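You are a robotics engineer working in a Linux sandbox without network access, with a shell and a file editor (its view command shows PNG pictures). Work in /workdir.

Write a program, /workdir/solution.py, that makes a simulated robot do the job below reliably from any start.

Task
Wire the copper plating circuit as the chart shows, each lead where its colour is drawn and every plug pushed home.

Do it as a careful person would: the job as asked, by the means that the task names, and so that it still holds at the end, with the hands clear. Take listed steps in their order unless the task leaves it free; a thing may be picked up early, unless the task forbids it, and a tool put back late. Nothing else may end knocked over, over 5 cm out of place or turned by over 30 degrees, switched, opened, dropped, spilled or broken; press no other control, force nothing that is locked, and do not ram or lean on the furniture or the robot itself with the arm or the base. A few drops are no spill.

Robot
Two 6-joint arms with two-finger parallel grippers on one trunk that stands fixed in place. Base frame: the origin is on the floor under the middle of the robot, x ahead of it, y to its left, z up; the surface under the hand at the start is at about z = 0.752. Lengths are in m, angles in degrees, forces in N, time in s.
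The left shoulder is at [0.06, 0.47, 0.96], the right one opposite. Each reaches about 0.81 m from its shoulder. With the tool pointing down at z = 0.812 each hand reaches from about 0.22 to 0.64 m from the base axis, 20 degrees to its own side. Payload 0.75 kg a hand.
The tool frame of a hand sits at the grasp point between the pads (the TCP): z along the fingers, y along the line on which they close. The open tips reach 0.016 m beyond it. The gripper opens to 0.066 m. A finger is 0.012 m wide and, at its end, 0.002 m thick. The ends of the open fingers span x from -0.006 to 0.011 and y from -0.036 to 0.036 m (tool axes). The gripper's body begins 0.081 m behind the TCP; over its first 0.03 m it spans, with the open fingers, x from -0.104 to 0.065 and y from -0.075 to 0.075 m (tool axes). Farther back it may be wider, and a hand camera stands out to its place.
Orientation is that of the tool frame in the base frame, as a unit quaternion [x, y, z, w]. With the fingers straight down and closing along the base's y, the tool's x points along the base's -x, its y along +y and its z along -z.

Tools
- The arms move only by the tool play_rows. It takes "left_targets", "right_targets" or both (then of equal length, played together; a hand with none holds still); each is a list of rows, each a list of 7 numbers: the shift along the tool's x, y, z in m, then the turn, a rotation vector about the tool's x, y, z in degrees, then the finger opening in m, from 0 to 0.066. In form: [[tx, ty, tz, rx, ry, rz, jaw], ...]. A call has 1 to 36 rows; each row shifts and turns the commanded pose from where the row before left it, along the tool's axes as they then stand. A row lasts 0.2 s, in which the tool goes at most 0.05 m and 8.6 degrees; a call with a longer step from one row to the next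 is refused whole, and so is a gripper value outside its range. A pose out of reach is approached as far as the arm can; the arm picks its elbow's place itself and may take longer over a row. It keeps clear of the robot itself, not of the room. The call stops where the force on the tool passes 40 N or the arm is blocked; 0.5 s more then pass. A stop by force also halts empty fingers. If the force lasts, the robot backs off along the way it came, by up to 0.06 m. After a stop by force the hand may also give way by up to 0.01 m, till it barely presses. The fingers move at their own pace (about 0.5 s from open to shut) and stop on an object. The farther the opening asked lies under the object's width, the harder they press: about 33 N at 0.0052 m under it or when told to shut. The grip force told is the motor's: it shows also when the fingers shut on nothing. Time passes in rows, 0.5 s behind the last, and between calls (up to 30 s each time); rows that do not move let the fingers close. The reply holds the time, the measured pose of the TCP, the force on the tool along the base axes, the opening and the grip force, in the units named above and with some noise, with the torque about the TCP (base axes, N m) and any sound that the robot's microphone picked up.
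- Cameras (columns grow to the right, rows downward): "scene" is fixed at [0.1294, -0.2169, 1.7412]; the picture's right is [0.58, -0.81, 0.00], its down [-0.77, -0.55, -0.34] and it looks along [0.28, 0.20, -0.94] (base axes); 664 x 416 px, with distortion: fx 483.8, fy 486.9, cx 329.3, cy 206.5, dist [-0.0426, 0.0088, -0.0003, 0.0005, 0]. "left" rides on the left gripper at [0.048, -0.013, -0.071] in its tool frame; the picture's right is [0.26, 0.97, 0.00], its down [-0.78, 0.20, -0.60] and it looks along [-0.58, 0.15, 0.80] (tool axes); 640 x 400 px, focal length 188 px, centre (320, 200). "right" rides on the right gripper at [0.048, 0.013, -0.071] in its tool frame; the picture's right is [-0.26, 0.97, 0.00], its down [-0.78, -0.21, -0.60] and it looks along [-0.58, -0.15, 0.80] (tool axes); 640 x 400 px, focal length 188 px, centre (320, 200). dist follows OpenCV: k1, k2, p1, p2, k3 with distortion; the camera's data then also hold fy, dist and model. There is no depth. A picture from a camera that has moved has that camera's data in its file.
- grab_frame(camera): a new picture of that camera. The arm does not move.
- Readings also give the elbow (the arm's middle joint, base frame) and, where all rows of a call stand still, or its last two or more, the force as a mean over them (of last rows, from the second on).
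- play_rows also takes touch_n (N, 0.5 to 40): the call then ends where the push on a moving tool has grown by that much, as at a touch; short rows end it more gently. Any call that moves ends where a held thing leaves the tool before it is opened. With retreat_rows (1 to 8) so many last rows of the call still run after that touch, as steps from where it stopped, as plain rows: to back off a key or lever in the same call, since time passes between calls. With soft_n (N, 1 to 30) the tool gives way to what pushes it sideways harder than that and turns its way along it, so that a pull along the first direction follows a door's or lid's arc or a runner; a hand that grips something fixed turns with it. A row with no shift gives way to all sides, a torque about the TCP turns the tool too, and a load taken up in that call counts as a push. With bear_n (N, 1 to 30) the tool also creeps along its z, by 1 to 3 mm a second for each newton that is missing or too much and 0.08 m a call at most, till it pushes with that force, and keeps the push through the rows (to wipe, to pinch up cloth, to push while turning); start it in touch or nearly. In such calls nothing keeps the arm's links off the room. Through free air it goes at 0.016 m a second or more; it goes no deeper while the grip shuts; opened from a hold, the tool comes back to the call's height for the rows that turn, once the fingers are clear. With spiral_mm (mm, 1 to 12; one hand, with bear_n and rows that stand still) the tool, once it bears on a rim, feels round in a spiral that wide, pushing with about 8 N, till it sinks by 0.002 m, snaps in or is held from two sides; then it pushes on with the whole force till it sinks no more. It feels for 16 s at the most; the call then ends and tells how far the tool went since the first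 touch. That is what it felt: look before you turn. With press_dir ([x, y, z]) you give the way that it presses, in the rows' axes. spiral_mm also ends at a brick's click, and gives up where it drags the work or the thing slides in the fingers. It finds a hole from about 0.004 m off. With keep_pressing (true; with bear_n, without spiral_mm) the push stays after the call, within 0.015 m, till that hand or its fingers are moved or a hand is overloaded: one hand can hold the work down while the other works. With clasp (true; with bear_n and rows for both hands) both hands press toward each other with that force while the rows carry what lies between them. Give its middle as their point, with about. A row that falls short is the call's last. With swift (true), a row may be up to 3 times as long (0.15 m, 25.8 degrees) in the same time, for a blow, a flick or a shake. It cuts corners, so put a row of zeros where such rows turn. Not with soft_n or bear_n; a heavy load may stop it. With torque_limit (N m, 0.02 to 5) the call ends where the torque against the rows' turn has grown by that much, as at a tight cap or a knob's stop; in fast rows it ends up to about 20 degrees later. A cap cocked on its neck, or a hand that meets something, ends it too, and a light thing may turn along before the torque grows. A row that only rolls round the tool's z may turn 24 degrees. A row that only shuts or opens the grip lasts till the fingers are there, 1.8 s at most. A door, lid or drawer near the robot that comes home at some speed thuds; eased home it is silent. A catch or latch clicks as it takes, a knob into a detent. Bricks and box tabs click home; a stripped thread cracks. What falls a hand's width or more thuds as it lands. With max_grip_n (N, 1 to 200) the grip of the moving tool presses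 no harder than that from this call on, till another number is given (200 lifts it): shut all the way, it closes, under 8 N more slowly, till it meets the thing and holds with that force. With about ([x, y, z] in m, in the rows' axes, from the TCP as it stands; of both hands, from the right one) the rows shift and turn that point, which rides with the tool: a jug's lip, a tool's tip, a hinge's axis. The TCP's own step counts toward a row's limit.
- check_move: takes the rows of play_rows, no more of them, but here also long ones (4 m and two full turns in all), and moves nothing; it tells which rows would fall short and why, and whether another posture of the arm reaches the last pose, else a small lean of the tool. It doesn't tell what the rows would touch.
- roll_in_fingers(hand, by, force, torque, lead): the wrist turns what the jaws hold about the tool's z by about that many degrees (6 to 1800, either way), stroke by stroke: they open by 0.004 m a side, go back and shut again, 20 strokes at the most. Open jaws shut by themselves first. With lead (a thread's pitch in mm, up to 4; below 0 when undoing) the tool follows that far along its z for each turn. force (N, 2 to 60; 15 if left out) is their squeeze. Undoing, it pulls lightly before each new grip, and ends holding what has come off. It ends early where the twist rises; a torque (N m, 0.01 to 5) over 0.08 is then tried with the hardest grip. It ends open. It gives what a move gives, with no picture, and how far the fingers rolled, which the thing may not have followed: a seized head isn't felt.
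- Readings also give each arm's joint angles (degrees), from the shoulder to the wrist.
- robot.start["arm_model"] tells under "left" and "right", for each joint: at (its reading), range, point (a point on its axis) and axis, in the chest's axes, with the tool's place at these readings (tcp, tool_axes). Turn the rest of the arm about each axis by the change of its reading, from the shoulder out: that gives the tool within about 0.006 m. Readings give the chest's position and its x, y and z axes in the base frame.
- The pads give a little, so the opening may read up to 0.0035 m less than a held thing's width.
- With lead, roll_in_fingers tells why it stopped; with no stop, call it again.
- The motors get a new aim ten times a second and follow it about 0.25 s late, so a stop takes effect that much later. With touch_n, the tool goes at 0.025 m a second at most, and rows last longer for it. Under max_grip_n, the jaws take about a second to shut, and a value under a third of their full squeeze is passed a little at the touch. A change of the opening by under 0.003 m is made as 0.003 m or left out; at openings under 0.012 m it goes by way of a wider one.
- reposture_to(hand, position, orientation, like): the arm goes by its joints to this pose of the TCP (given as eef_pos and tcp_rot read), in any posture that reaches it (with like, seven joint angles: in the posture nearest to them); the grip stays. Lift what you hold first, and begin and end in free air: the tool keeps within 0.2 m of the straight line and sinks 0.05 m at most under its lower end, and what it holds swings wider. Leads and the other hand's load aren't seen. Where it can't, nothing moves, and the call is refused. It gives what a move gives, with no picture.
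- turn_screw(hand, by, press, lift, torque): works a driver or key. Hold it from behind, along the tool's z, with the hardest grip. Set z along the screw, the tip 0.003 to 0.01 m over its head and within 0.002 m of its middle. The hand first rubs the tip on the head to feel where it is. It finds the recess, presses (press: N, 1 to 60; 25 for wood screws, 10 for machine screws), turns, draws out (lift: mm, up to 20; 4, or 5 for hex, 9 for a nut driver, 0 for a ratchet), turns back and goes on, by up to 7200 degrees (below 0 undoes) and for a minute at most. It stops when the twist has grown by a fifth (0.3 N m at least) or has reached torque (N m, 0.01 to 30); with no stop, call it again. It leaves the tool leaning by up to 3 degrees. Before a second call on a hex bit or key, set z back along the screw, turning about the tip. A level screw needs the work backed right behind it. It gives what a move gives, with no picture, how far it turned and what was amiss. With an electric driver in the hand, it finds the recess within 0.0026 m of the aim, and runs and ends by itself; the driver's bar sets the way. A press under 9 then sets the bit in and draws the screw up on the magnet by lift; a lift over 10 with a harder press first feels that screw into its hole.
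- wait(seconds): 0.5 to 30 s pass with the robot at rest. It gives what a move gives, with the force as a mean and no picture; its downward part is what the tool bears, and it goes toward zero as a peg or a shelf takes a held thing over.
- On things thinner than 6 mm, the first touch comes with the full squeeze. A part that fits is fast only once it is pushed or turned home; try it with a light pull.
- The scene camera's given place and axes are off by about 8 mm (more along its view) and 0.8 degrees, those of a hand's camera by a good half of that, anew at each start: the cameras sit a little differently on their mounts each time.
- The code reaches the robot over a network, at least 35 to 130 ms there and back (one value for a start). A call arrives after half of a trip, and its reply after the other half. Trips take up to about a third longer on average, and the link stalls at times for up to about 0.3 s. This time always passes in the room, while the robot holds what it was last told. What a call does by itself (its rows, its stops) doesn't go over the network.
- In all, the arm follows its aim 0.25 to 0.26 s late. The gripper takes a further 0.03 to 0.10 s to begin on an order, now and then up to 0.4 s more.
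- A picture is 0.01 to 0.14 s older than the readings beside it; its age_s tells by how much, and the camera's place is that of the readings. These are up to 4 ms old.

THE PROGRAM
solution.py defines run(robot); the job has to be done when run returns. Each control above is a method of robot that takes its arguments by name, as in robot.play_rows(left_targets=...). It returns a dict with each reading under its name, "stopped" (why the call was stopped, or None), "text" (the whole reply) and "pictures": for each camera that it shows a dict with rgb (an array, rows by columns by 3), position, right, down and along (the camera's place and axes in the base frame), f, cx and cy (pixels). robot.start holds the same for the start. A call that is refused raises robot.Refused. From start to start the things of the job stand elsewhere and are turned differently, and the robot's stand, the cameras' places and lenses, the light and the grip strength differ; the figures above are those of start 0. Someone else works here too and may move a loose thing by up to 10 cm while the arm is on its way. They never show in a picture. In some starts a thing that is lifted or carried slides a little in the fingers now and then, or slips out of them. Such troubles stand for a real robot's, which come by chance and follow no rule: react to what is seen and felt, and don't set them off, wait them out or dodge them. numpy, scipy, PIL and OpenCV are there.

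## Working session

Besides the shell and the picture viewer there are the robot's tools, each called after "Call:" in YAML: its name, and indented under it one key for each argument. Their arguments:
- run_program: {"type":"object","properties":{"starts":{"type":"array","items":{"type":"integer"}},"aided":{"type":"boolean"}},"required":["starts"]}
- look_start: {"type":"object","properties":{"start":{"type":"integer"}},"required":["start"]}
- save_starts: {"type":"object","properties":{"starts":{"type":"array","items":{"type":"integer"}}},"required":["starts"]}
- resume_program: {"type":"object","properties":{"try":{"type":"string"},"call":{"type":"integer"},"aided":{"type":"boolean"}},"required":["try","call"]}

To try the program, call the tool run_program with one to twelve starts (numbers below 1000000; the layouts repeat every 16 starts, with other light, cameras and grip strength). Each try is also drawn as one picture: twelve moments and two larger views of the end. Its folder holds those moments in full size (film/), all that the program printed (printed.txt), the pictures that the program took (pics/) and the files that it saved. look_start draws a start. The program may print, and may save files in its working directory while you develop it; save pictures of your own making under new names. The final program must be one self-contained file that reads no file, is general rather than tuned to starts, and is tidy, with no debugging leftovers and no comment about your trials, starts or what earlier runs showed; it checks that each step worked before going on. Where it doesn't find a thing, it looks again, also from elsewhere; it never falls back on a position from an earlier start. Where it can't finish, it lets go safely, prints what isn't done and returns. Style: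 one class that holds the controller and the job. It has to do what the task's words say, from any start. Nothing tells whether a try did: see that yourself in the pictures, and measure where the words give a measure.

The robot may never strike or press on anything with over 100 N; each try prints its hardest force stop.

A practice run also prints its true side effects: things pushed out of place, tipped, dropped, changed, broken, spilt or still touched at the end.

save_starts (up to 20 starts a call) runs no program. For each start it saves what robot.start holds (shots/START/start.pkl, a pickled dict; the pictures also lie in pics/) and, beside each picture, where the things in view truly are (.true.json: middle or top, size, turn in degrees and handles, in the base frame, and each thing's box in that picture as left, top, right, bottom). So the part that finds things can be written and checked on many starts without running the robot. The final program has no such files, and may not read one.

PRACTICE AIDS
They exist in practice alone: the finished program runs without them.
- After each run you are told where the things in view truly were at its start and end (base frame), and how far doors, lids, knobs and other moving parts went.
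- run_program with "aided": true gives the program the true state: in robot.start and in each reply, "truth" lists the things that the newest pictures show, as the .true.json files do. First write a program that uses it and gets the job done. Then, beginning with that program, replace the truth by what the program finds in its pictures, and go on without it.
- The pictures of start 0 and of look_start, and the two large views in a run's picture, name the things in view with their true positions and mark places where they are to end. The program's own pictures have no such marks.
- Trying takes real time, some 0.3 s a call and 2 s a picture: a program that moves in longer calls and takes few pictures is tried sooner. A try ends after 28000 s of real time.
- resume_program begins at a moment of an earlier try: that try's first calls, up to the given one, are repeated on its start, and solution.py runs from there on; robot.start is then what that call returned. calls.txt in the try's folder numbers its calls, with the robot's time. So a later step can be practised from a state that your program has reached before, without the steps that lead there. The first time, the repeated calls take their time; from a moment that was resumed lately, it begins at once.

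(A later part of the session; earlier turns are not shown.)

```bash
cd /workdir; cat dev/src/e_job.py
```

```text
# ---------------------------------------------------------------- the robot and the job

BOARD_GUESS = np.array([0.44, 0.0, 0.74])
# Spread of the unknowns of an arm: the board's pose, then each joint's offset and its change with the joint's angle.
MODEL_SPREAD = np.r_[0.03, 0.035, 0.008, 0.012, 0.012, 0.04, [2.5] * 6, [0.012] * 6]
VIEW_SPREAD = np.array([1.5 * MM] * 3 + [0.005] * 3)
# By how much friction keeps each joint behind its command when it goes up and when it goes down.
LAG_RISING = np.array([-0.15, -0.7, -0.4, -0.2, -0.15, -0.2])
LAG_FALLING = np.array([0.15, 1.8, 0.4, 0.2, 0.25, 0.2])
# What a degree of each joint counts against a small move: joints with a long lever and much friction are spared.
RELUCTANCE = np.array([30, 0.3, 3, 0.3, 0.3, 0.3]) * MM
# Degrees by which each joint gives per newton metre.
COMPLIANCE = np.array([0.2, 0.25, 0.2, 0.55, 0.33, 0.6])
TRAVEL_HEIGHT, HANGING_HEIGHT = 0.2, 0.52
# By how much a socket seems farther from the camera than it is, beside a held plug of each colour.
FAR_SIGHT = dict(red=1.3 * MM, yellow=1.0 * MM, blue=1.5 * MM, black=0.5 * MM)
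# From where the left hand looks for plugs, and mirrored the right one: x, y, z and the tool's pitch.
LOOKOUTS = ((-0.02, 0.26, 0.17, -20), (0.03, 0.3, 0.17, -5), (-0.1, 0.34, 0.15, -20), (-0.04, 0.08, 0.22, -10),
            (0.06, 0.1, 0.22, 0), (-0.13, 0.1, 0.2, -15))


class Wiring:
    def __init__(self, robot):
        self.robot, self.reading = robot, robot.start
        self.arms = [SimpleNamespace(hand=hand, command=self.read_tool(hand), jaw=WIDE, mount=nominal_mount(hand),
                                     board=pose(np.eye(3), BOARD_GUESS), errors=np.zeros(18), covariance=np.eye(18),
                                     held=None, survey=None) for hand in SIDE]
        self.leads = [SimpleNamespace(colour=colour, sockets=sockets, seen=None, misses=[], troubles=0, astray=False,
                                      stopover=None) for colour, sockets in CHART.items()]
        self.standing, self.home, self.stuck = set(), set(), set()
        self.pushes = dict.fromkeys(SOCKETS, 0)
        self.errors = (RuntimeError, ValueError, IndexError, robot.Refused)

    # ---- where the arms truly are

    def read_tool(self, hand):
        return pose(Rotation.from_quat(self.reading[hand + '_tcp_rot']).as_matrix(), self.reading[hand + '_eef_pos'])

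    def joints(self, arm):
        return inverse(arm.hand, self.read_tool(arm.hand))

    def width(self, arm):
        return self.reading[arm.hand + '_gripper_width']

    @staticmethod
    def calibration(arm, q, errors):
        """The board's pose in the base frame, and what has to be added to the joint readings q."""
        errors, s = errors * MODEL_SPREAD, SIDE[arm.hand]
        return arm.board @ twist(errors[:6]), errors[6:12] + errors[12:] * (q - [-45 * s, 25, 90, 0, 70, -45 * s])

    def tool_at(self, arm, q, errors=None):
        board, offsets = self.calibration(arm, q, arm.errors if errors is None else errors)
        return inv(board) @ forward(arm.hand, q + offsets)

    def tool(self, arm):
        return self.tool_at(arm, self.joints(arm))

    def joints_for(self, arm, tool):
        q = inverse(arm.hand, self.calibration(arm, np.zeros(6), arm.errors)[0] @ tool)
        return q - self.calibration(arm, q, arm.errors)[1]

    def predict_camera(self, arm):
        """The camera's pose by the arm's model, its slopes over the model's unknowns, and its covariance."""
        q = self.joints(arm)
        camera = self.tool_at(arm, q) @ arm.mount
        slopes = np.stack([untwist(inv(camera) @ self.tool_at(arm, q, arm.errors + step) @ arm.mount) * 1e3
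                           for step in np.eye(18) * 1e-3], 1)
        return camera, slopes, slopes @ arm.covariance @ slopes.T + np.diag(VIEW_SPREAD ** 2)

    def place_view(self, arm, view, learn=True):
        """Gives a view its camera pose; where it shows the board, the arm's model learns from it."""
        view.camera, slopes, covariance = self.predict_camera(arm)
        fit = fit_board(view, view.camera, np.linalg.cholesky(covariance))
        view.fit, view.anchored = fit, fit is not None and fit.quality > 0.24 + 0.02 * min(fit.surprise, 6) - 0.05 * view.glare and fit.surprise < 30
        if view.anchored:
            view.camera = view.camera @ twist(fit.twist)
            if learn:
                gain = arm.covariance @ slopes.T @ inv(covariance)
                arm.errors = arm.errors + gain @ fit.twist
                arm.covariance = arm.covariance - gain @ (covariance - fit.covariance) @ gain.T
        view.light = table_colour(view)
        return view

    def look(self, arm):
        view = make_view(self.robot.grab_frame(camera=arm.hand)['pictures'][arm.hand])
        mask_fingers(view, arm.mount, self.width(arm))
        return self.place_view(arm, view)

    def find_board(self, arm, picture):
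        """Finds the camera's mount and the board in a picture, with nothing known of them; tells whether it did."""
        view = make_view(picture)
        arm.mount, _, quality = fit_mount(view, arm.hand, self.width(arm))
        mask_fingers(view, arm.mount, self.width(arm))
        scores = {}
        for y in np.arange(-0.24, 0.17, 0.08):
            arm.board = pose(np.eye(3), BOARD_GUESS + [0, y, 0])
            if self.place_view(arm, view, learn=False).anchored and view.fit.quality > 0.35:
                scores[y] = view.fit.score
        arm.board = pose(np.eye(3), BOARD_GUESS + [0, max(scores, key=scores.get, default=0), 0])
        self.note('board', arm.hand, quality, scores)
        return bool(scores) and quality > 0.45 and self.place_view(arm, view).anchored

    # ---- moving

    def play(self, arm, commands, **options):
        """Sends the arm through commanded poses in the base frame."""
        for first in range(0, len(commands), 36):
            part = [arm.command, *commands[first:first + 36]]
            steps = [untwist(inv(before) @ after) for before, after in zip(part, part[1:])]
            rows = [[*map(float, step[:3]), *map(float, np.degrees(step[3:])), float(arm.jaw)] for step in steps]
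            self.reading = self.robot.play_rows(**{arm.hand + '_targets': rows}, **options)
            arm.command = part[-1]
            if arm.held and 'snap' in self.reading['text']:
                self.home.add(min(arm.held.lead.sockets, key=lambda name: norm(SOCKETS[name] - self.tip(arm))))
            if self.reading['stopped'] or 'out of reach' in self.reading['text']:
                why = self.reading['stopped'] or 'out of reach'
                self.start_afresh(arm)
                raise RuntimeError(f'the {arm.hand} arm was stopped: {why}')

    def start_afresh(self, arm):
        """After a move that fell short, makes the commanded pose the measured one."""
        arm.command, reading = self.read_tool(arm.hand), self.reading
        if 'commanded pose is now the measured one' not in reading['text']:
            self.reading = self.robot.reposture_to(
                hand=arm.hand, position=reading[arm.hand + '_eef_pos'], orientation=reading[arm.hand + '_tcp_rot'],
                like=reading[arm.hand + '_joint angles'])

    def play_joints(self, arm, path, rest=0):
        commands = [arm.command]
        for q in path:
            last, step = commands[-1], untwist(inv(commands[-1]) @ forward(arm.hand, q))
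            count = int(max(norm(step[:3]) / 0.045, np.degrees(norm(step[3:])) / 8.2)) + 1
            commands += [last @ twist(step * (i + 1) / count) for i in range(count)]
        self.play(arm, commands[1:] + commands[-1:] * rest)

    def move(self, arm, *tools, speed=0.16, rest=0):
        """Moves the true tool through poses along straight lines, leading each joint by its friction."""
        q = self.joints(arm)
        here, path = self.tool_at(arm, q), [q]
        for tool in tools:
            start, end = path[-1], self.joints_for(arm, tool)
            count = int(max(norm(tool[:3, 3] - here[:3, 3]) / (0.2 * speed), np.abs(end - start).max() / 5.5)) + 1
            for share in (np.arange(count) + 1) / count:
                turned = self.tool_at(arm, start + (end - start) * share)[:3, :3]
                path.append(self.joints_for(arm, pose(turned, here[:3, 3] + (tool[:3, 3] - here[:3, 3]) * share)))
            here = tool
        lag, led = np.clip(q - inverse(arm.hand, arm.command), LAG_RISING - 0.4, LAG_FALLING + 0.4), []
        for before, after in zip(path, path[1:]):
            change = after - before
            full = np.where(change > 0, np.minimum(lag, LAG_RISING), np.maximum(lag, LAG_FALLING))
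            lag = lag + (full - lag) * np.minimum(np.abs(change) / 0.25, 1)
            led.append(after - lag)
        self.play_joints(arm, led, rest)

    def settle(self, arm, tool, tolerance, tries=3):
        for _ in range(tries):
            if norm((self.tool(arm) - tool)[:2, 3]) > tolerance:
                self.move(arm, tool, rest=1)

    def relax(self, arm):
        """Takes the load off the hand where it stands."""
        self.play_joints(arm, [self.joints(arm) - (LAG_RISING + LAG_FALLING) / 2], rest=1)

    def set_jaw(self, arm, width, force=200):
        arm.jaw = width
        self.play(arm, [arm.command] * 4, max_grip_n=force)

    def travel(self, arm, goal, height=TRAVEL_HEIGHT):
        """Swings the arm by its joints to a pose, climbing steeply to a safe height in between."""
        start, first, last = self.tool(arm), self.joints(arm), self.joints_for(arm, goal)
        count = int(np.abs(last - first).max() / 5) + 2
        tools = []
        for share in np.arange(1, count) / count:
            q = first + (last - first) * share
            here = self.tool_at(arm, q)[:3, 3]
            floor = min(height, *(end[2, 3] + 2 * norm(here[:2] - end[:2, 3]) for end in (start, goal)))
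            while self.tool_at(arm, q)[2, 3] < floor:
                q[1] -= 0.3
            tools.append(self.tool_at(arm, q))
        self.move(arm, *tools, goal, rest=1)

    def park(self, arm):
        goal = pose(pointing(0, 0), [-0.1, 0.36 * SIDE[arm.hand], 0.28])
        if norm(self.tool(arm)[:3, 3] - goal[:3, 3]) > 0.02:
            self.travel(arm, goal)

    def take_turn(self, arm):
        for other in self.arms:
            if other is not arm:
                self.park(other)

    # ---- planning

    def comfort(self, arm, tool, jaw, push=0, but=None):
        """How well a pose, the way down to it and a push from there suit an arm: below zero if they do not."""
        margin = min(joint_margin(self.joints_for(arm, shifted(tool, z * UP))) for z in (0, 0.06)) - 2 - 5 * push
        if margin < 0:
            return margin
        points = hand_points(arm.hand, jaw)
        room = clearance(apply(tool, points), self.standing - {but}) - 4 * MM
        trunk = (apply(forward(arm.hand, self.joints_for(arm, tool)), points)[:, ::2] - TRUNK).max(1).min()
        low, *others = sorted(np.minimum([margin / 12, room / (8 * MM), (trunk - 0.008 - 0.01 * push) / 0.025], 1))
        return low if low < 0 else low + 0.15 * sum(others)

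    def plan_pick(self, arm, plug):
        """The cost of the best lean with which the arm can take a lying plug, and that lean; or None."""
        return next((pick for pick in LEANS if self.comfort(arm, grasp(plug.frame, *pick[1]), PICK_JAW) >= 0), None)

    def plan_socket(self, arm, grip, name, near=None):
        """The best heading of the hand for a plug in a socket, within 15 degrees of `near` if given; or None."""
        scores = {yaw: self.comfort(arm, upright_frame(SOCKETS[name], yaw) @ inv(grip), RELEASE_JAW, 1, name)
                  for yaw in range(-70, 71, 5) if near is None or abs(yaw - near) <= 15}
        return max((yaw for yaw in scores if scores[yaw] >= 0), key=lambda yaw: scores[yaw] - abs(yaw) / 200, default=None)

    def reaches(self, arm, name, angle=BEST_ANGLE + 3):
        return self.plan_socket(arm, grip_frame(angle), name) is not None

    def distance(self, arm, name):
        return norm(apply(arm.board, SOCKETS[name]) - shoulder(arm.hand))

    def plan_rest(self, arm):
        """A bare place on the table, near to where the held plug lay, from which it can be taken with the best grip."""
        side, taken = SIDE[arm.hand], arm.held.lead.seen
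        spots = np.mgrid[-0.16:0.041:0.02, 0.21:0.371:0.02, -20:61:10].reshape(3, -1).T * [1, side, side]
        frames = [plug_frame(np.array([x, y, RADIUS]), turn('z', yaw) @ [-1, 0, 0]) for x, y, yaw in spots]
        cost = (norm(spots[:, :2] - taken.place[:2], axis=1) + 0.3 * MM * np.abs(spots[:, 2] - 15 * side)
                + 2 * clutter(arm.survey, plug_mask(arm.survey, taken), frames, (-55, 20), 24))
        for height, frame in ((height, frames[i]) for height in (0, 0.03) for i in np.argsort(cost)):
            if (self.comfort(arm, grasp(frame, BEST_ANGLE), CLOSE_JAW) > 0.6
                    and self.comfort(arm, shifted(frame, height * UP) @ inv(arm.held.frame), PICK_JAW) >= 0):
                return shifted(frame, height * UP)
        raise RuntimeError('there is no place to lay the plug down')

    def plan_landing(self, arm):
        """A bare place beside the board for the plug at the other end of the held lead."""
        side = SIDE[arm.hand]
        spots = np.mgrid[-0.11:0.011:0.01, 0.22:0.341:0.01, :1].reshape(3, -1).T * [1, side, 0]
        covered = clutter(arm.survey, lead_mask(arm.survey, arm.held.lead.colour),
                          [plug_frame(spot, np.array([-1.0, 0, 0])) for spot in spots], (-60, 30), 32)
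        return spots[(norm(spots - [-0.07, 0.25 * side, 0], axis=1) + 1.5 * covered).argmin()]

    def easy_pose(self, arm, place):
        """The steepest tool pose at a place high up that leaves the joints some room."""
        tools = [pose(pointing(-yaw * SIDE[arm.hand], pitch), place) for pitch in range(30, 81, 5) for yaw in (10, 25, 40)]
        return max(tools, key=lambda tool: min(joint_margin(self.joints_for(arm, tool)), 15))

    # ---- finding and picking up

    def look_out(self, arm, x, y, z, pitch):
        self.take_turn(arm)
        arm.jaw, tool = WIDE, pose(pointing(0, pitch), [x, y * SIDE[arm.hand], z])
        while self.joints_for(arm, tool)[2] < JOINT_LOW[2] + 15:
            tool = shifted(tool, [-0.01, 0.01 * SIDE[arm.hand], 0])
        self.travel(arm, tool)
        view = self.look(arm)
        if y > 0.2:
            arm.survey = view
        return view

    def find_plug(self, lead, names):
        """Finds the handiest loose plug of a lead; gives an arm that can take it to one of these sockets, or None.

        The lead counts as astray unless its other plug is seen to lie well clear of the board.
        """
        arms = sorted(self.arms, key=lambda arm: -SIDE[arm.hand] * lead.seen.place[1] if lead.seen else 0)
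        takers = [arm for arm in arms if any(self.reaches(arm, name) for name in names)]
        for arm, lookout in [(arm, lookout) for arm in arms for lookout in LOOKOUTS]:
< truncated lines 269-434 >
...mes[0], SOCKETS[names[0]][2]
        self.home.discard(name)
        if self.tip(arm)[2] < top - 11 * MM:
            self.rock(arm, name, -1, top - 8 * MM)
        self.move(arm, shifted(self.tool(arm), (top + 0.035 - self.tip(arm)[2]) * UP), speed=0.04, rest=1)
        if self.tip(arm)[2] < top:
            raise RuntimeError(f'the plug did not come out of {name}')
        self.measure_grip(arm)
        self.vacate(name)
        arm.held.socket = None
        return arm

    # ---- plugging in

    def tip(self, arm):
        return apply(self.tool(arm) @ arm.held.frame, [PIN, 0, 0])

    def over(self, arm, tip, yaw):
        """The tool pose that holds the plug upright with its tip at a point."""
        return upright_frame(tip + PIN * UP, yaw) @ inv(arm.held.frame)

    def guide_tip(self, arm, goal):
        """Makes a small move of the tip, mostly from the wrist, where friction spoils it least."""
        q, point = self.joints(arm), apply(arm.held.frame, [PIN, 0, 0])
        here, *others = (self.tool_at(arm, q + step) for step in np.r_[np.zeros((1, 6)), np.eye(6) * 0.01])
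        slopes = 100 * np.array([np.r_[apply(tool - here, point), 0.05 * untwist(tool @ inv(here))[3:]]
                                 for tool in others]).T
        change = np.linalg.pinv(np.r_[slopes, np.diag(RELUCTANCE)])[:, :3] @ (goal - self.tip(arm))
        self.move(arm, self.tool_at(arm, q + change), speed=0.01)

    def bear_down(self, arm, line, stride, sunk, tilt=(0, 0, 0), way=1):
        """One step of a push (way 1) or pull (way -1) along the vertical through a tool pose; gives how far it went.

        The command follows the hand by what it went in the step before and spends the rest of the stride on force.
        With a tilt, a rotation vector, the plug is also rocked about its pin.
        """
        q, tool, point = self.joints(arm), self.tool(arm), apply(arm.held.frame, [PIN, 0, 0])
        level = shifted(line, (tool[2, 3] - line[2, 3]) * UP)
        pivot = pose(np.eye(3), apply(level, point) + 5 * MM * UP)
        level = pivot @ twist(np.r_[0, 0, 0, tilt]) @ inv(pivot) @ level
        aligned = self.joints_for(arm, level)
        sink = (self.joints_for(arm, shifted(level, -MM * UP)) - aligned) / MM
        lever = np.array([apply(forward(arm.hand, q + step) - forward(arm.hand, q), point)[2]
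                          for step in np.eye(6) * 0.01]) * 100
        bend = -COMPLIANCE * lever / (COMPLIANCE @ lever ** 2)
        self.play_joints(arm, [inverse(arm.hand, arm.command) + way * (sink * sunk + bend * (stride - sunk))
                               + (0.8 if np.any(tilt) else 0.5) * (aligned - q)])
        self.note('press', self.tip(arm) - min(SOCKETS.values(), key=lambda p: norm(p - self.tip(arm))), np.degrees(untwist(self.tool(arm) @ inv(line))[3:]))
        return np.clip(way * (tool[2, 3] - self.tool(arm)[2, 3]), 0, 5 * MM)

    def load(self, arm):
        return self.reading[arm.hand + '_ft_force'][2]

    def press(self, arm, line, floor, force):
        """Pushes the plug straight down till its tip is at the floor or it rests with that force."""
        sunk = 0
        for _ in range(15):
            sunk = self.bear_down(arm, line, 3.5 * MM, sunk)
            if self.tip(arm)[2] < floor or (self.load(arm) > force and sunk < 0.5 * MM):
                return

    def rock(self, arm, name, way, level):
        """Works the plug down (way 1) or up its socket to a level or till it snaps in, rocking it where it binds."""
        line, sunk, rocks = self.tool(arm), 0, 0
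        while rocks < 18 and way * (self.tip(arm)[2] - level) > 0 and name not in self.home:
            force, binding = (min(15 + rocks, 25), 11) if way > 0 else (11, 5)
            tilt = sway(line, rocks, min(1.4 + 0.12 * rocks, 3) if way > 0 else 2.5)
            stride = np.clip(force - way * self.load(arm), -2, 4) * 1.5 * MM
            sunk = self.bear_down(arm, line, stride + sunk / 2, sunk, tilt, way)
            rocks += rocks > 0 or way * self.load(arm) > binding

    def sight_hole(self, arm, socket):
        """The place for the tip at which the last look at the held plug puts the hole."""
        view = arm.held.scene
        eye, tip = view.camera[:3, 3], apply(view.camera @ inv(arm.mount) @ arm.held.frame, [PIN, 0, 0])
        hole = eye + unit(find_rings(view, socket) - eye) * (norm(socket - eye) - FAR_SIGHT[arm.held.lead.colour])
        self.note('sighted', False, self.tip(arm) + hole - tip - socket)
        return np.r_[(self.tip(arm) + hole - tip)[:2], socket[2]]

    def peck(self, arm, aim, yaw):
        """Sets the tip down at a place, presses lightly and rocks it; tells whether it sank into a hole."""
        self.move(arm, *(self.over(arm, aim + height * MM * UP, yaw) for height in (10, 7)), speed=0.03)
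        for height in (3.5, 0.3):
            self.guide_tip(arm, aim + height * MM * UP)
        self.note('peck', aim - min(SOCKETS.values(), key=lambda p: norm(p - aim)), self.tip(arm) - aim)
        floor = aim[2] - 4.5 * MM
        self.press(arm, self.tool(arm), floor, 7.5)
        line, sunk = self.tool(arm), 0
        for rocks in range(1, 9):
            if self.tip(arm)[2] > floor and (rocks < 5 or sunk > 0.4 * MM):
                stride = np.clip(10 - self.load(arm), -2, 3) * MM
                sunk = self.bear_down(arm, line, stride + sunk, sunk, sway(line, rocks, 1.4))
        self.note('pecked', self.tip(arm) - min(SOCKETS.values(), key=lambda p: norm(p - aim)))
        return self.tip(arm)[2] <= floor

    def find_hole(self, arm, socket, yaw):
        """Sets the tip down, each time where the hole is most likely to be; tells whether it sank in."""
        along = unit((self.tip(arm) - (self.tool(arm) @ arm.mount)[:3, 3]) * [1, 1, 0])
        sightings, misses = [], []
        for _ in range(5):
            sightings.append(self.sight_hole(arm, socket))
            if misses:
                self.move(arm, shifted(self.tool(arm), 14 * MM * UP), speed=0.05, rest=1)
            if self.peck(arm, likeliest_spot(np.median(sightings[-3:], 0), along, misses), yaw):
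                return True
            arm.held.views = []
            if self.measure_grip(arm):
                sightings, misses = [], []
            misses.append(self.tip(arm))
        return False

    def come_down(self, arm, name, beyond):
        """Brings the held plug close over a socket, coming down that far beyond it; gives the hand's heading."""
        arm.held.views, yaw = [], None
        for ahead, height in ((beyond, 45 * MM), (beyond, 24 * MM), (0, 12 * MM)):
            before, yaw = yaw, self.plan_socket(arm, arm.held.frame, name, yaw)
            if yaw is None:
                raise RuntimeError(f'the grip on the plug does not suit {name}')
            above = self.over(arm, SOCKETS[name] + height * UP, yaw)
            tool = shifted(above, turn('z', yaw) @ [ahead, 0, 0])
            tool = tool if self.comfort(arm, tool, HELD_WIDTH) >= 0 else above
            self.travel(arm, tool, TRAVEL_HEIGHT if before is None else 0)
            self.measure_grip(arm)
        return yaw

    def stand_in(self, arm, name):
        """Carries the held plug to a socket and gets its pin into the hole; it comes in sideways to sweep off a cord."""
        for _ in range(3):
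            yaw = self.come_down(arm, name, (0, 0.03, -0.035, 0.03)[self.pushes[name] % 4])
            for beyond in (0.03, -0.035, 0):
                if arm.held.snagged:
                    self.move(arm, shifted(self.tool(arm), 0.09 * UP))
                    yaw = self.come_down(arm, name, beyond)
            if self.find_hole(arm, SOCKETS[name], yaw):
                arm.held.socket = name
                return self.standing.add(name)
            self.move(arm, shifted(self.tool(arm), 0.045 * UP), speed=0.06)
        raise RuntimeError(f'the pin did not find the hole of {name}')

    def let_go(self, arm):
        """Leaves the plug where it is and draws the hand back."""
        self.relax(arm)
        self.set_jaw(arm, RELEASE_JAW)
        arm.held, tool = None, self.tool(arm)
        self.move(arm, shifted(tool, -0.035 * tool[:3, 2] + 0.01 * UP), speed=0.08, rest=1)

    def push_in(self, arm, name, fully=True):
        """Pushes the plug down its socket, lets go and looks whether it is home.

        A plug that stays proud after it has snapped in, or after several pushes, is stuck on something such as a cord.
        """
        colour, depth = arm.held.lead.colour, 2 * PIN if fully and is_firm(arm.held.frame) else 7 * MM
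        self.rock(arm, name, 1, SOCKETS[name][2] - depth)
        self.let_go(arm)
        plug = fit_standing(self.look(arm), colour, SOCKETS[name])
        self.note('standing', name in self.home, plug)
        self.pushes[name] += depth > PIN
        if plug.sure and plug.gap < 1.5 * MM:
            self.home.add(name)
        elif plug.sure and plug.gap > 2.7 * MM and self.pushes[name] < 4 and (name in self.home or self.pushes[name] > 1):
            self.home.discard(name)
            self.stuck.add(name)

    # ---- the job

    def fetch(self, lead, empty):
        """Gets hold of a plug for an empty socket. A plug that cannot be got is fished out by the lead's other end."""
        placed = [name for name in lead.sockets if name in self.standing]
        arm = None if placed and lead.troubles >= 3 else self.find_plug(lead, empty)
        if arm:
            lead.misses.append(lead.seen.place)
            self.pick_up(arm, lead)
            lead.misses.pop()
        elif placed:
            lead.troubles, lead.astray = 0, True
            arm = self.unplug(lead, placed + empty)
        else:
            lead.misses = []
            raise RuntimeError('no plug was found within reach')
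        return arm

    def next_step(self, lead):
        """Gets one of a lead's plugs a step nearer to home.

        The first plug goes to the socket that is farther from its arm. Where that is too far, it stops over in the
        nearer one, and the other arm takes it on from there.
        """
        empty = [name for name in lead.sockets if name not in self.standing]
        loose = [name for name in lead.sockets if name in self.standing - self.home]
        if lead.stopover in loose and empty and lead.troubles < 2:
            arm, name = self.unplug(lead, loose + empty), empty[0]
            lead.stopover = None
        elif loose and loose[0] in self.stuck:
            self.stuck.remove(loose[0])
            arm, name = self.unplug(lead, loose[:1]), loose[0]
            self.move(arm, shifted(self.tool(arm), 0.07 * UP))
        elif loose:
            return self.push_in(self.regrip(lead, loose[:1], (40, 47, 54)), loose[0])
        else:
            arm = self.fetch(lead, empty)
            empty = sorted(set(lead.sockets) - self.standing, key=lambda name: -self.distance(arm, name))
            name = self.suit_grip(arm, [name for name in empty if self.reaches(arm, name)])
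            others = [other.colour for other in self.leads if other is not lead and not set(other.sockets) <= self.home]
            if len(empty) == 2 and (lead.astray or touching(arm.survey, lead.colour, others) > 45):
                self.hang_out(arm)
            lead.stopover = name if name != empty[0] else None
        self.stand_in(arm, name)
        self.push_in(arm, name, fully=name != lead.stopover)

    def put_back(self, arm):
        if arm.held and not self.holds(arm):
            arm.held.lead.astray = True
        elif arm.held and not arm.held.socket:
            self.move(arm, shifted(self.tool(arm), 0.03 * UP), speed=0.05)
            self.lower(arm, shifted(self.plan_rest(arm), 2 * MM * UP))

    def draw_back(self, arm):
        if arm.jaw < RELEASE_JAW:
            self.let_go(arm)
        if self.tool(arm)[2, 3] < 0.12:
            self.move(arm, shifted(self.tool(arm), 0.04 * UP), speed=0.08)

    def attempt(self, step, subject, name):
        """Takes a step; tells whether it worked, and prints why if it did not."""
        try:
            step(subject)
            return True
        except self.errors as trouble:
            print(f'{name}: {trouble}')
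            return False

    def wire_lead(self, lead):
        """Works on a lead till it is done or troublesome. After a trouble, a carried plug goes back onto the table."""
        failures = 0
        for _ in range(9):
            if set(lead.sockets) <= self.home or failures > 3:
                return
            if self.attempt(self.next_step, lead, f'{lead.colour} lead'):
                lead.troubles = 0
            else:
                lead.troubles, failures = lead.troubles + 1, failures + 1
                for arm in self.arms:
                    for step in (self.put_back, self.draw_back):
                        self.attempt(step, arm, f'{arm.hand} arm')

    def get_bearings(self, arm):
        picture = self.robot.start['pictures'][arm.hand]
        for x, y in ((-0.1, 0.05), (-0.1, -0.1), (-0.02, 0.15), (-0.15, 0.1), (-0.02, -0.05)):
            if self.find_board(arm, picture):
                return
            self.take_turn(arm)
            self.travel(arm, pose(pointing(0, 0), [x, y * SIDE[arm.hand], 0.28]))
            picture = self.robot.grab_frame(camera=arm.hand)['pictures'][arm.hand]
        raise RuntimeError('the board was not found')

    def survey(self, arm):
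        view = self.look_out(arm, *LOOKOUTS[0])
        for lead in self.leads:
            lead.seen = next(iter(find_plugs(view, lead.colour)), lead.seen)

    def inspect(self, arm):
        """Looks over the board; a plug that does not seem to be home loses that mark."""
        self.take_turn(arm)
        arm.jaw = WIDE
        self.travel(arm, pose(pointing(0, 30), [-0.15, 0.08 * SIDE[arm.hand], 0.18]), 0.25)
        view = self.look(arm)
        for lead in self.leads:
            for name in set(lead.sockets) & self.home:
                plug = fit_standing(view, lead.colour, SOCKETS[name])
                self.note('inspect', name, plug)
                if view.anchored and plug.shown > 0.95 and (plug.quality < 0.2 or (plug.sure and plug.gap > 4.5 * MM)):
                    self.home.discard(name)

    def start(self):
        return all(self.attempt(step, arm, f'{arm.hand} arm') for step in (self.get_bearings, self.survey)
                   for arm in self.arms[::-1])

    def wire(self):
        for _ in range(4 if self.start() else 0):
            for lead in self.leads:
                self.wire_lead(lead)
            for arm in self.arms[::-1]:
                self.attempt(self.inspect, arm, f'{arm.hand} arm')
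            if self.home == set(SOCKETS):
                break
        for arm in self.arms:
            self.attempt(self.park, arm, f'{arm.hand} arm')
        missing = [name for name in SOCKETS if name not in self.home]
        print('Not done, no plug is home in: ' + ', '.join(missing) if missing else 'All eight plugs are home.')
```

```bash
cd /workdir; sed -n 262,440p dev/src/e_job.py
```

```text
        """Finds the handiest loose plug of a lead; gives an arm that can take it to one of these sockets, or None.

        The lead counts as astray unless its other plug is seen to lie well clear of the board.
        """
        arms = sorted(self.arms, key=lambda arm: -SIDE[arm.hand] * lead.seen.place[1] if lead.seen else 0)
        takers = [arm for arm in arms if any(self.reaches(arm, name) for name in names)]
        for arm, lookout in [(arm, lookout) for arm in arms for lookout in LOOKOUTS]:
            view, choices = self.look_out(arm, *lookout), []
            plugs = find_plugs(view, lead.colour)
            for plug in plugs:
                misses = sum(norm(plug.place - place) < 0.02 for place in lead.misses)
                crowd = clutter(view, plug_mask(view, plug), [plug.frame], (-30, 0), 16)[0]
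                self.note('seen', plug, misses, '%.2f' % crowd)
                cost = 400 * crowd + 40 * misses + 200 * abs(plug.place[1])
                choices += [(cost + pick[0] + 100 * (taker is not arm), taker, plug)
                            for taker in takers if misses < 2 and (pick := self.plan_pick(taker, plug))]
            if choices:
                _, taker, lead.seen = min(choices, key=lambda choice: choice[0])
                lead.astray |= all(plug is lead.seen or abs(plug.place[1]) < 0.225 for plug in plugs)
                return taker
        return None

    def sight(self, arm, colour, frame):
        """The lying plug that is at this frame or has moved a little along its cord, or None."""
        view = self.look(arm)
        plugs = [fit_lying(view, colour, frame[:3, 3], frame[:3, 0]), *find_plugs(view, colour)]
        self.note('hover', *plugs)
        moves = [norm(apply(inv(frame), plug.place) * [0.5, 1, 1]) for plug in plugs]
        scores = [(plug.likeness + plug.quality - 20 * move, plug) for plug, move in zip(plugs, moves)
                  if plug.sure and move < 0.018 and plug.axis @ frame[:3, 0] > 0.7]
        return max(scores, key=lambda score: score[0])[1] if scores else None

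    def pick_up(self, arm, lead):
        plug, arm.jaw = lead.seen, PICK_JAW
        self.take_turn(arm)
        for height in (0.07, 0.025):
            _, lean = self.plan_pick(arm, plug) or (None, None)
            if lean is None:
                raise RuntimeError('there is no room to take the plug')
            self.note('lean', lean)
            self.travel(arm, shifted(grasp(plug.frame, *lean), height * UP), 0.12)
            plug = self.sight(arm, lead.colour, plug.frame)
            if plug is None:
                raise RuntimeError('the plug is not where it was')
        arm.jaw, tool = CLOSE_JAW, grasp(plug.frame, *lean)
        self.move(arm, shifted(tool, 14 * MM * UP), speed=0.05, rest=2)
        self.settle(arm, shifted(tool, 14 * MM * UP), 2 * MM)
        self.move(arm, shifted(tool, 6 * MM * UP), speed=0.05, rest=1)
        self.move(arm, tool, speed=0.05, rest=1)
        self.take(arm, lead, plug.frame, *lean)

    def take(self, arm, lead, frame, *lean):
        """Grips and lifts the plug that lies between the fingers, following it first if its cord has shifted it."""
        plug = self.sight(arm, lead.colour, frame)
        if plug and norm(plug.place - frame[:3, 3]) > 4 * MM:
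            frame = plug.frame
            if self.comfort(arm, grasp(frame, *lean), CLOSE_JAW) > -0.3:
                self.move(arm, grasp(frame, *lean), speed=0.05, rest=1)
        self.grip(arm, lead, frame)
        self.move(arm, shifted(self.tool(arm), 0.06 * UP), rest=1)
        self.measure_grip(arm)

    def holds(self, arm):
        return abs(self.width(arm) - HELD_WIDTH) < MM

    def grip(self, arm, lead, frame):
        """Shuts the fingers on a plug, which they centre and line up."""
        frame = inv(self.tool(arm)) @ frame
        self.note('aside', frame[1, 3:])
        self.set_jaw(arm, 0)
        if not self.holds(arm):
            raise RuntimeError('the fingers did not get the plug')
        frame = plug_frame(frame[:3, 3] * [1, 0, 1], unit(frame[:3, 0] * [1, 0, 1]), SIDEWAYS)
        arm.held = SimpleNamespace(lead=lead, frame=frame, views=[], socket=None)
        self.note('expected', arm.held)

    def measure_grip(self, arm):
        """Looks where the plug sits in the fingers; tells whether it has slid."""
        if not self.holds(arm):
            raise RuntimeError('the plug has slipped out')
        held, colour, scene = arm.held, arm.held.lead.colour, self.look(arm)
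        view = SimpleNamespace(**{**vars(scene), 'camera': arm.mount, 'free': np.ones_like(scene.free)})
        mask_fingers(view, arm.mount, self.width(arm), margin=0)
        held.views.append(view)
        kept = fit_held(held.views, colour, held.frame)
        fresh = max((fit_held([view], colour, frame) for frame in slid_frames(view, colour, held.frame)),
                    key=lambda plug: plug.quality)
        slid = fresh.quality > kept.quality + (0.08 if held.views[1:] else 0.04) and norm((fresh.place - kept.place)[:2]) > MM
        plug, held.views = (fresh, [view]) if slid else (kept, held.views)
        held.frame, held.quality, held.scene = plug_frame(plug.place, plug.axis, SIDEWAYS), plug.quality, scene
        near = [lead.colour for lead in self.leads if lead is held.lead or self.standing & set(lead.sockets)]
        held.snagged = cord_at_pin(scene, scene.camera @ inv(arm.mount) @ held.frame, near, self.standing)
        self.note('held', held, 'SLID' if slid else '', '%.2f %.2f' % (kept.quality, fresh.quality), 'CORD' * held.snagged)
        if plug.quality < 0.25:
            raise RuntimeError('the plug is not to be seen in the fingers')
        return slid

    def lower(self, arm, frame):
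        """Brings the held plug down onto the table."""
        tool = frame @ inv(arm.held.frame)
        self.travel(arm, shifted(tool, 0.05 * UP), 0.07 if self.tool(arm)[2, 3] < 0.1 else TRAVEL_HEIGHT)
        self.move(arm, tool, speed=0.06, rest=1)

    def mend_grip(self, arm):
        """Lays the plug down, leans the hand to the best angle with the fingers just clear of it, and takes it again."""
        lead, frame = arm.held.lead, self.plan_rest(arm)
        self.lower(arm, frame)
        arm.held = None
        self.set_jaw(arm, CLOSE_JAW - 2 * MM)
        self.move(arm, grasp(frame, BEST_ANGLE), rest=1)
        self.take(arm, lead, frame, BEST_ANGLE)

    def suit_grip(self, arm, names):
        """Mends the grip till it suits the first of these sockets, else another one; gives that socket."""
        for mends in range(4):
            if mends:
                self.mend_grip(arm)
            frame = arm.held.frame
            grips = [frame] if mends else [frame, pivoted(frame, 3)]
            for name in names if mends else names[:1]:
                if (grip_angle(frame) < MOST_ANGLE + 2 * mends and is_firm(frame, (1 + mends) * MM)
                        and all(self.plan_socket(arm, grip, name) is not None for grip in grips)):
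                    return name
        raise RuntimeError('no grip on the plug suits its socket')

    def hang_out(self, arm):
        """Lifts the held plug till its lead hangs clear of all else, and lays the other plug beside the board."""
        side, spot = SIDE[arm.hand], self.plan_landing(arm)
        self.note('landing', spot)
        x, y, _ = self.tool(arm)[:3, 3]
        self.move(arm, *(self.easy_pose(arm, place) for place in (
            [x / 2, (y + 0.26 * side) / 2, 0.27], [0.03, 0.26 * side, 0.4], [0.01, 0.26 * side, HANGING_HEIGHT])), rest=2)
        spot = spot - 0.05 * unit(self.easy_pose(arm, spot + HANGING_HEIGHT * UP)[:3, 2] * [1, 1, 0])
        self.move(arm, self.easy_pose(arm, spot + HANGING_HEIGHT * UP), speed=0.08, rest=8)
        self.move(arm, *(self.easy_pose(arm, spot + [ahead, 0, z])
                         for ahead, z in ((0, 0.45), (0.02, 0.4), (0.08, 0.34), (0.13, 0.27))), speed=0.08)
        arm.held.lead.astray, arm.held.lead.misses = False, []

    def regrip(self, lead, names, angles):
        """Takes hold of the plug that stands in the first of these sockets, with an arm that reaches them all."""
        arms = sorted(self.arms, key=lambda arm: sum(self.distance(arm, name) for name in names))
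        for arm, angle in [(arm, angle) for angle in angles for arm in arms]:
            if all(self.reaches(arm, name, angle) for name in names):
                break
        else:
            raise RuntimeError('no arm reaches ' + ' and '.join(names))
        self.take_turn(arm)
        name, grip = names[0], grip_frame(angle)
        arm.jaw, yaw = PICK_JAW, self.plan_socket(arm, grip, name)
        tool = upright_frame(SOCKETS[name] + 8 * MM * UP, yaw) @ inv(grip)
        for back, up in ((0.04, 0.04), (0.03, 0.005)):
            self.travel(arm, shifted(tool, up * UP - back * tool[:3, 2]))
            plug = fit_standing(self.look(arm), lead.colour, SOCKETS[name])
            self.note('standing', plug)
        if not plug.sure:
            self.vacate(name)
            lead.astray = True
            raise RuntimeError(f'the plug is no longer in {name}')
        tool = upright_frame(plug.place, yaw) @ inv(grip)
        self.move(arm, tool, speed=0.05, rest=1)
        self.settle(arm, tool, 1.5 * MM)
        self.grip(arm, lead, plug.frame)
        arm.held.socket = name
        return arm

    def vacate(self, name):
        self.standing.discard(name)
        self.home.discard(name)

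    def unplug(self, lead, names):
        """Draws the plug out of the first of these sockets, with an arm that reaches them all."""
        arm = self.regrip(lead, names, (52, 45))
        name, top = names[0], SOCKETS[names[0]][2]
        self.home.discard(name)
        if self.tip(arm)[2] < top - 11 * MM:
            self.rock(arm, name, -1, top - 8 * MM)
        self.move(arm, shifted(self.tool(arm), (top + 0.035 - self.tip(arm)[2]) * UP), speed=0.04, rest=1)
        if self.tip(arm)[2] < top:
            raise RuntimeError(f'the plug did not come out of {name}')
```

```bash
cd /workdir; cat dev/src/a_geometry.py dev/src/d_plan.py; cat dev/sm.sh dev/t58.py dev/head_full.py dev/final.sh dev/build.sh
```

```text
"""Wires the copper plating circuit with the robot's two arms.

The job is planned in the board's frame: its origin lies on the table under the middle of the board, x points away from
the robot, y to the left and z up. Lengths are in metres, joint angles in degrees.
"""
from types import SimpleNamespace

import cv2
import numpy as np
from numpy.linalg import inv, norm
from scipy.ndimage import median_filter
from scipy.spatial.transform import Rotation

MM = 0.001
UP = np.array([0.0, 0.0, 1.0])

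# The board and what is mounted on it: x from, x to, y from, y to, z from, z to.
BLOCKS = {name: np.reshape(span, (3, 2)).T * MM for name, span in dict(
    board=(-149.8, 149.8, -165.3, 165.3, 4.0, 13.6),
    supply=(24.9, 134.9, 15.9, 144.7, 13.6, 84.0),
    ammeter=(25.3, 134.6, -140.0, -25.4, 13.6, 58.0),
    lid=(-114.9, -39.2, 22.0, 138.3, 55.5, 76.9),
    tank=(-111.9, -42.2, 25.0, 135.3, 13.6, 55.5),
    load=(-114.4, -39.7, -140.6, -25.2, 13.6, 49.0),
    dial=(79.4, 118.4, -127.8, -38.2, 58.0, 58.2)).items()}
# Their colours, top and sides.
PAINT = dict(table=((150, 153, 160),) * 2, board=((170, 128, 88), (110, 78, 50)), supply=((55, 88, 108), (36, 60, 74)),
             ammeter=((52, 52, 58), (28, 27, 29)), lid=((230, 233, 235), (160, 160, 160)), tank=((85, 100, 88),) * 2,
             load=((45, 112, 78), (26, 70, 46)), dial=((232, 235, 235),) * 2)
COLOURS = dict(red=(205, 55, 55), yellow=(225, 200, 60), blue=(60, 100, 210), black=(42, 42, 46))
SOCKETS = {name: np.array(place) * MM for name, place in {
    'supply -': (47.4, 110.2, 84.0), 'supply +': (47.4, 51.7, 84.0),
    'ammeter +': (47.4, -53.8, 58.0), 'ammeter -': (47.4, -111.9, 58.0),
    'cathode': (-92.8, 110.2, 76.9), 'anode': (-92.8, 51.7, 76.9),
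    'load out': (-92.8, -53.8, 49.0), 'load in': (-92.8, -111.9, 49.0)}.items()}
SOCKET_COLOURS = dict(zip(SOCKETS, ('black', 'red', 'red', 'black', 'black', 'red', 'blue', 'yellow')))
SOCKET_RADIUS = 9.6 * MM
# The sockets that each lead joins, in the order of work, which leaves the hands the most room.
CHART = dict(red=('supply +', 'ammeter +'), yellow=('ammeter -', 'load in'), blue=('anode', 'load out'),
             black=('supply -', 'cathode'))

# A plug's place is the middle of its body's front face; its axis points from there along the pin.
PIN, BODY, RADIUS = 17 * MM, 30 * MM, 6.5 * MM

SIDE = dict(left=1, right=-1)
UPPER_ARM, FOREARM, HAND = np.array([0.0596, 0.0, 0.3]), 0.3, 0.1998
JOINT_LOW = np.array([-170, -95, 18, -165, 12, -168])
JOINT_HIGH = np.array([170, 65, 160, 165, 121, 168])
WIDE = 0.066
# Corners of a finger in the tool frame, with y counted from its pad.
FINGER = {name: np.array(place) * MM for name, place in dict(
    A=(8.5, 0.7, 16.3), B=(-1.2, 0.2, 14.7), C=(-25.6, 6.8, -53.5), M=(18.8, 25.2, -36.6), F=(19.3, 5.6, -40),
    N=(24.3, 27.6, -43.7), O=(22.2, 26.8, -57.7), Q=(25.4, 6.3, -46.8), G=(21.8, 7.7, -58), H=(18.6, 7.7, -59.5),
    I=(18.5, 26.8, -59.3), J=(18, 7.9, -71.5), K=(18.2, 27, -71.3), P=(-18.7, 7.8, -60), R=(-18.7, 7.8, -90)).items()}


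# ---------------------------------------------------------------- poses and kinematics

def unit(v):
    return v / (norm(v, axis=-1, keepdims=True) + 1e-12)


def pose(rotation, position):
    frame = np.eye(4)
    frame[:3, :3], frame[:3, 3] = rotation, position
    return frame


def apply(frame, points):
    return np.asarray(points) @ frame[:3, :3].T + frame[:3, 3]


def shifted(frame, by):
    return pose(frame[:3, :3], frame[:3, 3] + by)


def twist(v):
    return pose(Rotation.from_rotvec(v[3:]).as_matrix(), v[:3])


def untwist(frame):
    return np.r_[frame[:3, 3], Rotation.from_matrix(frame[:3, :3]).as_rotvec()]


def turn(axis, degrees):
    c, s = np.cos(np.radians(degrees)), np.sin(np.radians(degrees))
    return np.array({'x': [[1, 0, 0], [0, c, -s], [0, s, c]], 'y': [[c, 0, s], [0, 1, 0], [-s, 0, c]],
                     'z': [[c, -s, 0], [s, c, 0], [0, 0, 1]]}[axis])


def pointing(yaw, pitch):
    """The tool pointing down, then tilted away from the robot by pitch and turned about the vertical by yaw."""
    return turn('z', yaw) @ turn('y', 180 - pitch)


def shoulder(hand):
    return np.array([0.06, 0.47 * SIDE[hand], 0.96])


def forward(hand, q):
    """The tool's pose in the base frame at the joint angles q."""
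    upper = turn('z', q[0]) @ turn('y', q[1])
    fore = upper @ turn('y', q[2])
    tool = fore @ turn('z', q[3]) @ turn('y', q[4]) @ turn('z', q[5])
    return pose(tool, shoulder(hand) + upper @ UPPER_ARM + FOREARM * fore[:, 2] + HAND * tool[:, 2])


def inverse(hand, tool):
    """The elbow-up joint angles for a tool pose in the base frame; out of reach the arm is stretched toward it."""
    wrist = tool[:3, 3] - HAND * tool[:3, 2] - shoulder(hand)
    upper, bend = norm(UPPER_ARM), np.arctan2(UPPER_ARM[0], UPPER_ARM[2])
    elbow = np.arccos(np.clip((wrist @ wrist - upper ** 2 - FOREARM ** 2) / (2 * upper * FOREARM), -1, 1))
    lift = np.arctan2(norm(wrist[:2]), wrist[2]) - np.arctan2(FOREARM * np.sin(elbow), upper + FOREARM * np.cos(elbow))
    q = np.degrees([np.arctan2(wrist[1], wrist[0]), lift - bend, elbow + bend])
    m = (turn('z', q[0]) @ turn('y', q[1] + q[2])).T @ tool[:3, :3]
    return np.r_[q, np.degrees([np.arctan2(m[1, 2], m[0, 2]), np.arccos(np.clip(m[2, 2], -1, 1)),
                                np.arctan2(m[2, 1], -m[2, 0])])]


def joint_margin(q):
    return min((q - JOINT_LOW).min(), (JOINT_HIGH - q).min())


def nominal_mount(hand):
    s = SIDE[hand]
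    axes = np.array([[0.2563 * s, 0.9666, 0], [-0.7760, 0.2058 * s, -0.5962], [-0.5763, 0.1528 * s, 0.8028]]).T
    return pose(Rotation.from_matrix(axes).as_matrix(), [0.048, -0.0126 * s, -0.0712])


def finger_points(names, width, side):
    return (np.array([FINGER[name] for name in names]) + [0, width / 2, 0]) * [1, side, 1]


# ---------------------------------------------------------------- room for the hand

GRIP_POINT, GRIP_BACK = np.array([2.0, 0.0, 11.5]) * MM, 17 * MM
SIDEWAYS = np.array([0.0, 1.0, 0.0])
BEST_ANGLE, MOST_ANGLE = 53, 66
# The angles and rolls at which a lying plug may be taken, each after its cost, the best first.
LEANS = sorted((angle + 2 * abs(roll), (angle, roll))
               for angle in range(BEST_ANGLE, 94, 4) for roll in range(-24, 25, 12))
PICK_JAW, RELEASE_JAW, CLOSE_JAW, HELD_WIDTH = 0.034, 0.028, 0.023, 0.0123
# The hand keeps out of the chart behind the board and of the equipment to the right of the leads.
KEEP_OUT = np.array([[(0.19, -0.33, 0), (1, 0.33, 0.06)], [(0.22, -0.33, 0), (1, 0.33, 0.3)],
                     [(-0.17, -1, 0), (0.25, -0.405, 0.045)], [(-0.17, -1, 0), (0.25, -0.44, 0.08)]])
# The front and the top of the robot's trunk, in the base frame.
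TRUNK = np.array([0.17, 0.838])


def box_points(low, high):
    """Points on the faces of a box that is given in millimetres."""
    lines = [np.linspace(a, b, int((b - a) / 13) + 2) for a, b in zip(low, high)]
    points = np.stack(np.meshgrid(*lines), -1).reshape(-1, 3)
    return points[((points == low) | (points == high)).any(1)] * MM


HAND_POINTS = np.concatenate([box_points((-19, -75, -101), (19, 75, -71)), box_points((-104, -22, -135), (-30, 22, -96)),
                              box_points((-30, -30, -230), (30, 30, -101))])
CAMERA_POINTS = box_points((30, -24, -92), (65, 0, -66))


def hand_points(hand, width):
    edges = [finger_points(edge, width, side) for side in (-1, 1) for edge in ('AM', 'BC', 'AF', 'CI', 'MN', 'NK', 'CP')]
    fingers = [a + (b - a) * share for a, b in edges for share in (0.25, 0.5, 0.75, 1)]
    return np.concatenate([HAND_POINTS, CAMERA_POINTS * [1, SIDE[hand], 1], fingers])


def clearance(points, standing):
    """The least distance from the points to the board, the plugs that stand in the given sockets and the table."""
    plugs = [SOCKETS[name] + np.array([(-7, -7, 0), (7, 7, 48)]) * MM for name in standing]
    boxes = np.array([*BLOCKS.values(), *KEEP_OUT, *plugs])
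    gaps = np.maximum(boxes[:, 0] - points[:, None], points[:, None] - boxes[:, 1])
    return min((norm(np.maximum(gaps, 0), axis=2) + np.minimum(gaps.max(2), 0)).min(), points[:, 2].min())


def grip_frame(angle):
    """A plug's frame in the tool frame, when its pin stands at this angle to the fingers."""
    axis = turn('y', angle) @ UP
    return plug_frame(GRIP_POINT + axis * GRIP_BACK, axis, SIDEWAYS)


def grasp(frame, angle, roll=0):
    """The tool pose that takes a lying plug at this angle, with the hand rolled sideways about the plug."""
    rolled = plug_frame(frame[:3, 3], frame[:3, 0]) @ pose(turn('x', roll), np.zeros(3))
    return shifted(rolled @ inv(grip_frame(angle)), (0.5 + abs(roll) / 7) * MM * UP)


def pivoted(frame, degrees):
    """A held plug's frame after it has turned between the pads."""
    return pose(turn('y', degrees), GRIP_POINT) @ shifted(frame, -GRIP_POINT)


def grip_angle(frame):
    return np.degrees(np.arctan2(frame[0, 0], frame[2, 0]))


def upright_frame(place, yaw):
    return plug_frame(place, -UP, turn('z', yaw) @ SIDEWAYS)


def is_firm(frame, leeway=0):
    """Whether a plug at this frame has enough of its body between the pads to be pushed."""
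    along, _, across = apply(inv(frame), GRIP_POINT)
    return abs(along + GRIP_BACK) < 8 * MM + leeway and abs(across) < 6 * MM + leeway


def sway(tool, count, degrees):
    """The rotation vector by which a plug is tilted in one of a series of rocks, mostly about the tool's y."""
    return np.radians(degrees) * (np.sin(2.1 * count) * tool[:3, 1] + 0.6 * np.sin(1.2 * count) * np.cross(tool[:3, 1], UP))


def likeliest_spot(guess, along, misses):
    """Where a tip has the best chance of a hole, given a guess that is less sure along one direction, and the misses."""
    grid = np.mgrid[-5:5.1:0.5, -5:5.1:0.5, :1].reshape(3, -1).T * MM
    likely = (1 + ((grid @ along / 1.6) ** 2 + (grid @ np.cross(along, UP)) ** 2) / MM ** 2) ** -2.5
    for miss in misses:
        likely *= 1 - 0.8 * np.exp(-(norm((guess + grid - miss)[:, :2], axis=1) / (1.7 * MM)) ** 4)
    reach = np.exp(-0.5 * (norm(grid[:, None] - grid, axis=2) / (1.3 * MM)) ** 2)
    return guess + grid[(reach @ likely).argmax()]
# short story of a run
grep "CHECKP\|lead: \| arm: \|\* landing\|\* lean.*[24])\|\* held\|pecked\|\* slid \|\* standing\|snap\|stopped\|heard\|Error\|reach" /workdir/runs/$1/log.txt | python3 -c "
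import sys,re
out=''
for l in sys.stdin:
    l=l.rstrip()
    if 'CHECKP' in l: out+='\n'+l[11:]+':'
    elif '* held' in l: m=re.search(r'ang ([\d.-]+).*q ([\d.]+) (SLID)?',l);out+=' h%.0f/%s%s'%(float(m[1]),m[2][1:],('!SLID' if m[3] else '')+('!CORD' if 'CORD' in l else ''))
    elif 'pecked' in l or '* slid ' in l: out+=(' p%.0f' if 'pecked' in l else ' S%.0f')%float(re.findall(r'-?\d+\.\d*',l)[2])
    elif '* standing' in l: m=re.search(r' q ([\d.]+).*gap (.*)',l);out+=' s%s/%s'%(m[2],m[1][1:])
    elif 'snap' in l: out+=' SNAP(%s %.0fN)'%(l.split()[0],float(re.search(r'F \[.*?, .*?, (.*?)\]',l)[1]))
    elif l.startswith('#'): out+=' {'+l.split()[0]+' '+re.sub(r'.* w [\d.]+ [\d.-]+','',l).strip()[:150]+'}'
    else: out+=' <'+l[:90]+'>'
print(out)"
import sys,re; sys.path.insert(0,'/workdir/dev')
from dbg import *
np.set_printoptions(precision=2,suppress=True,linewidth=200)
run,a,b=sys.argv[1],int(sys.argv[2]),int(sys.argv[3])
H=[h for h in pickle.load(open('runs/%s/hist.pkl'%run,'rb')) if a<=h['n']<=b]
for p,h in zip(H,H[1:]):
    print(h['n'],'dc',h['qc']-p['qc'],'dq',h['q']-p['q'],'lag',h['q']-h['qc'],'z %.1f'%(h['tool'][2,3]*1e3),'Fz',h['r'][h['hand']+'_ft_force'][2])
print(h['q'])
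import sys
sys.path.insert(0, '/workdir/dev')
from dbg import *
def run(robot):
    harness(robot)
cd /workdir/dev; sh build.sh; grep -v "^ *self\.note(" job.py > final.py; printf '\n\ndef run(robot):\n    Wiring(robot).wire()\n' >> final.py; python3 -c "import final"; awk 'length>120{print FILENAME": "FNR": "length}' final.py | wc -l
cd /workdir/dev/src; cat [a-z]_*.py > ../job.py
```

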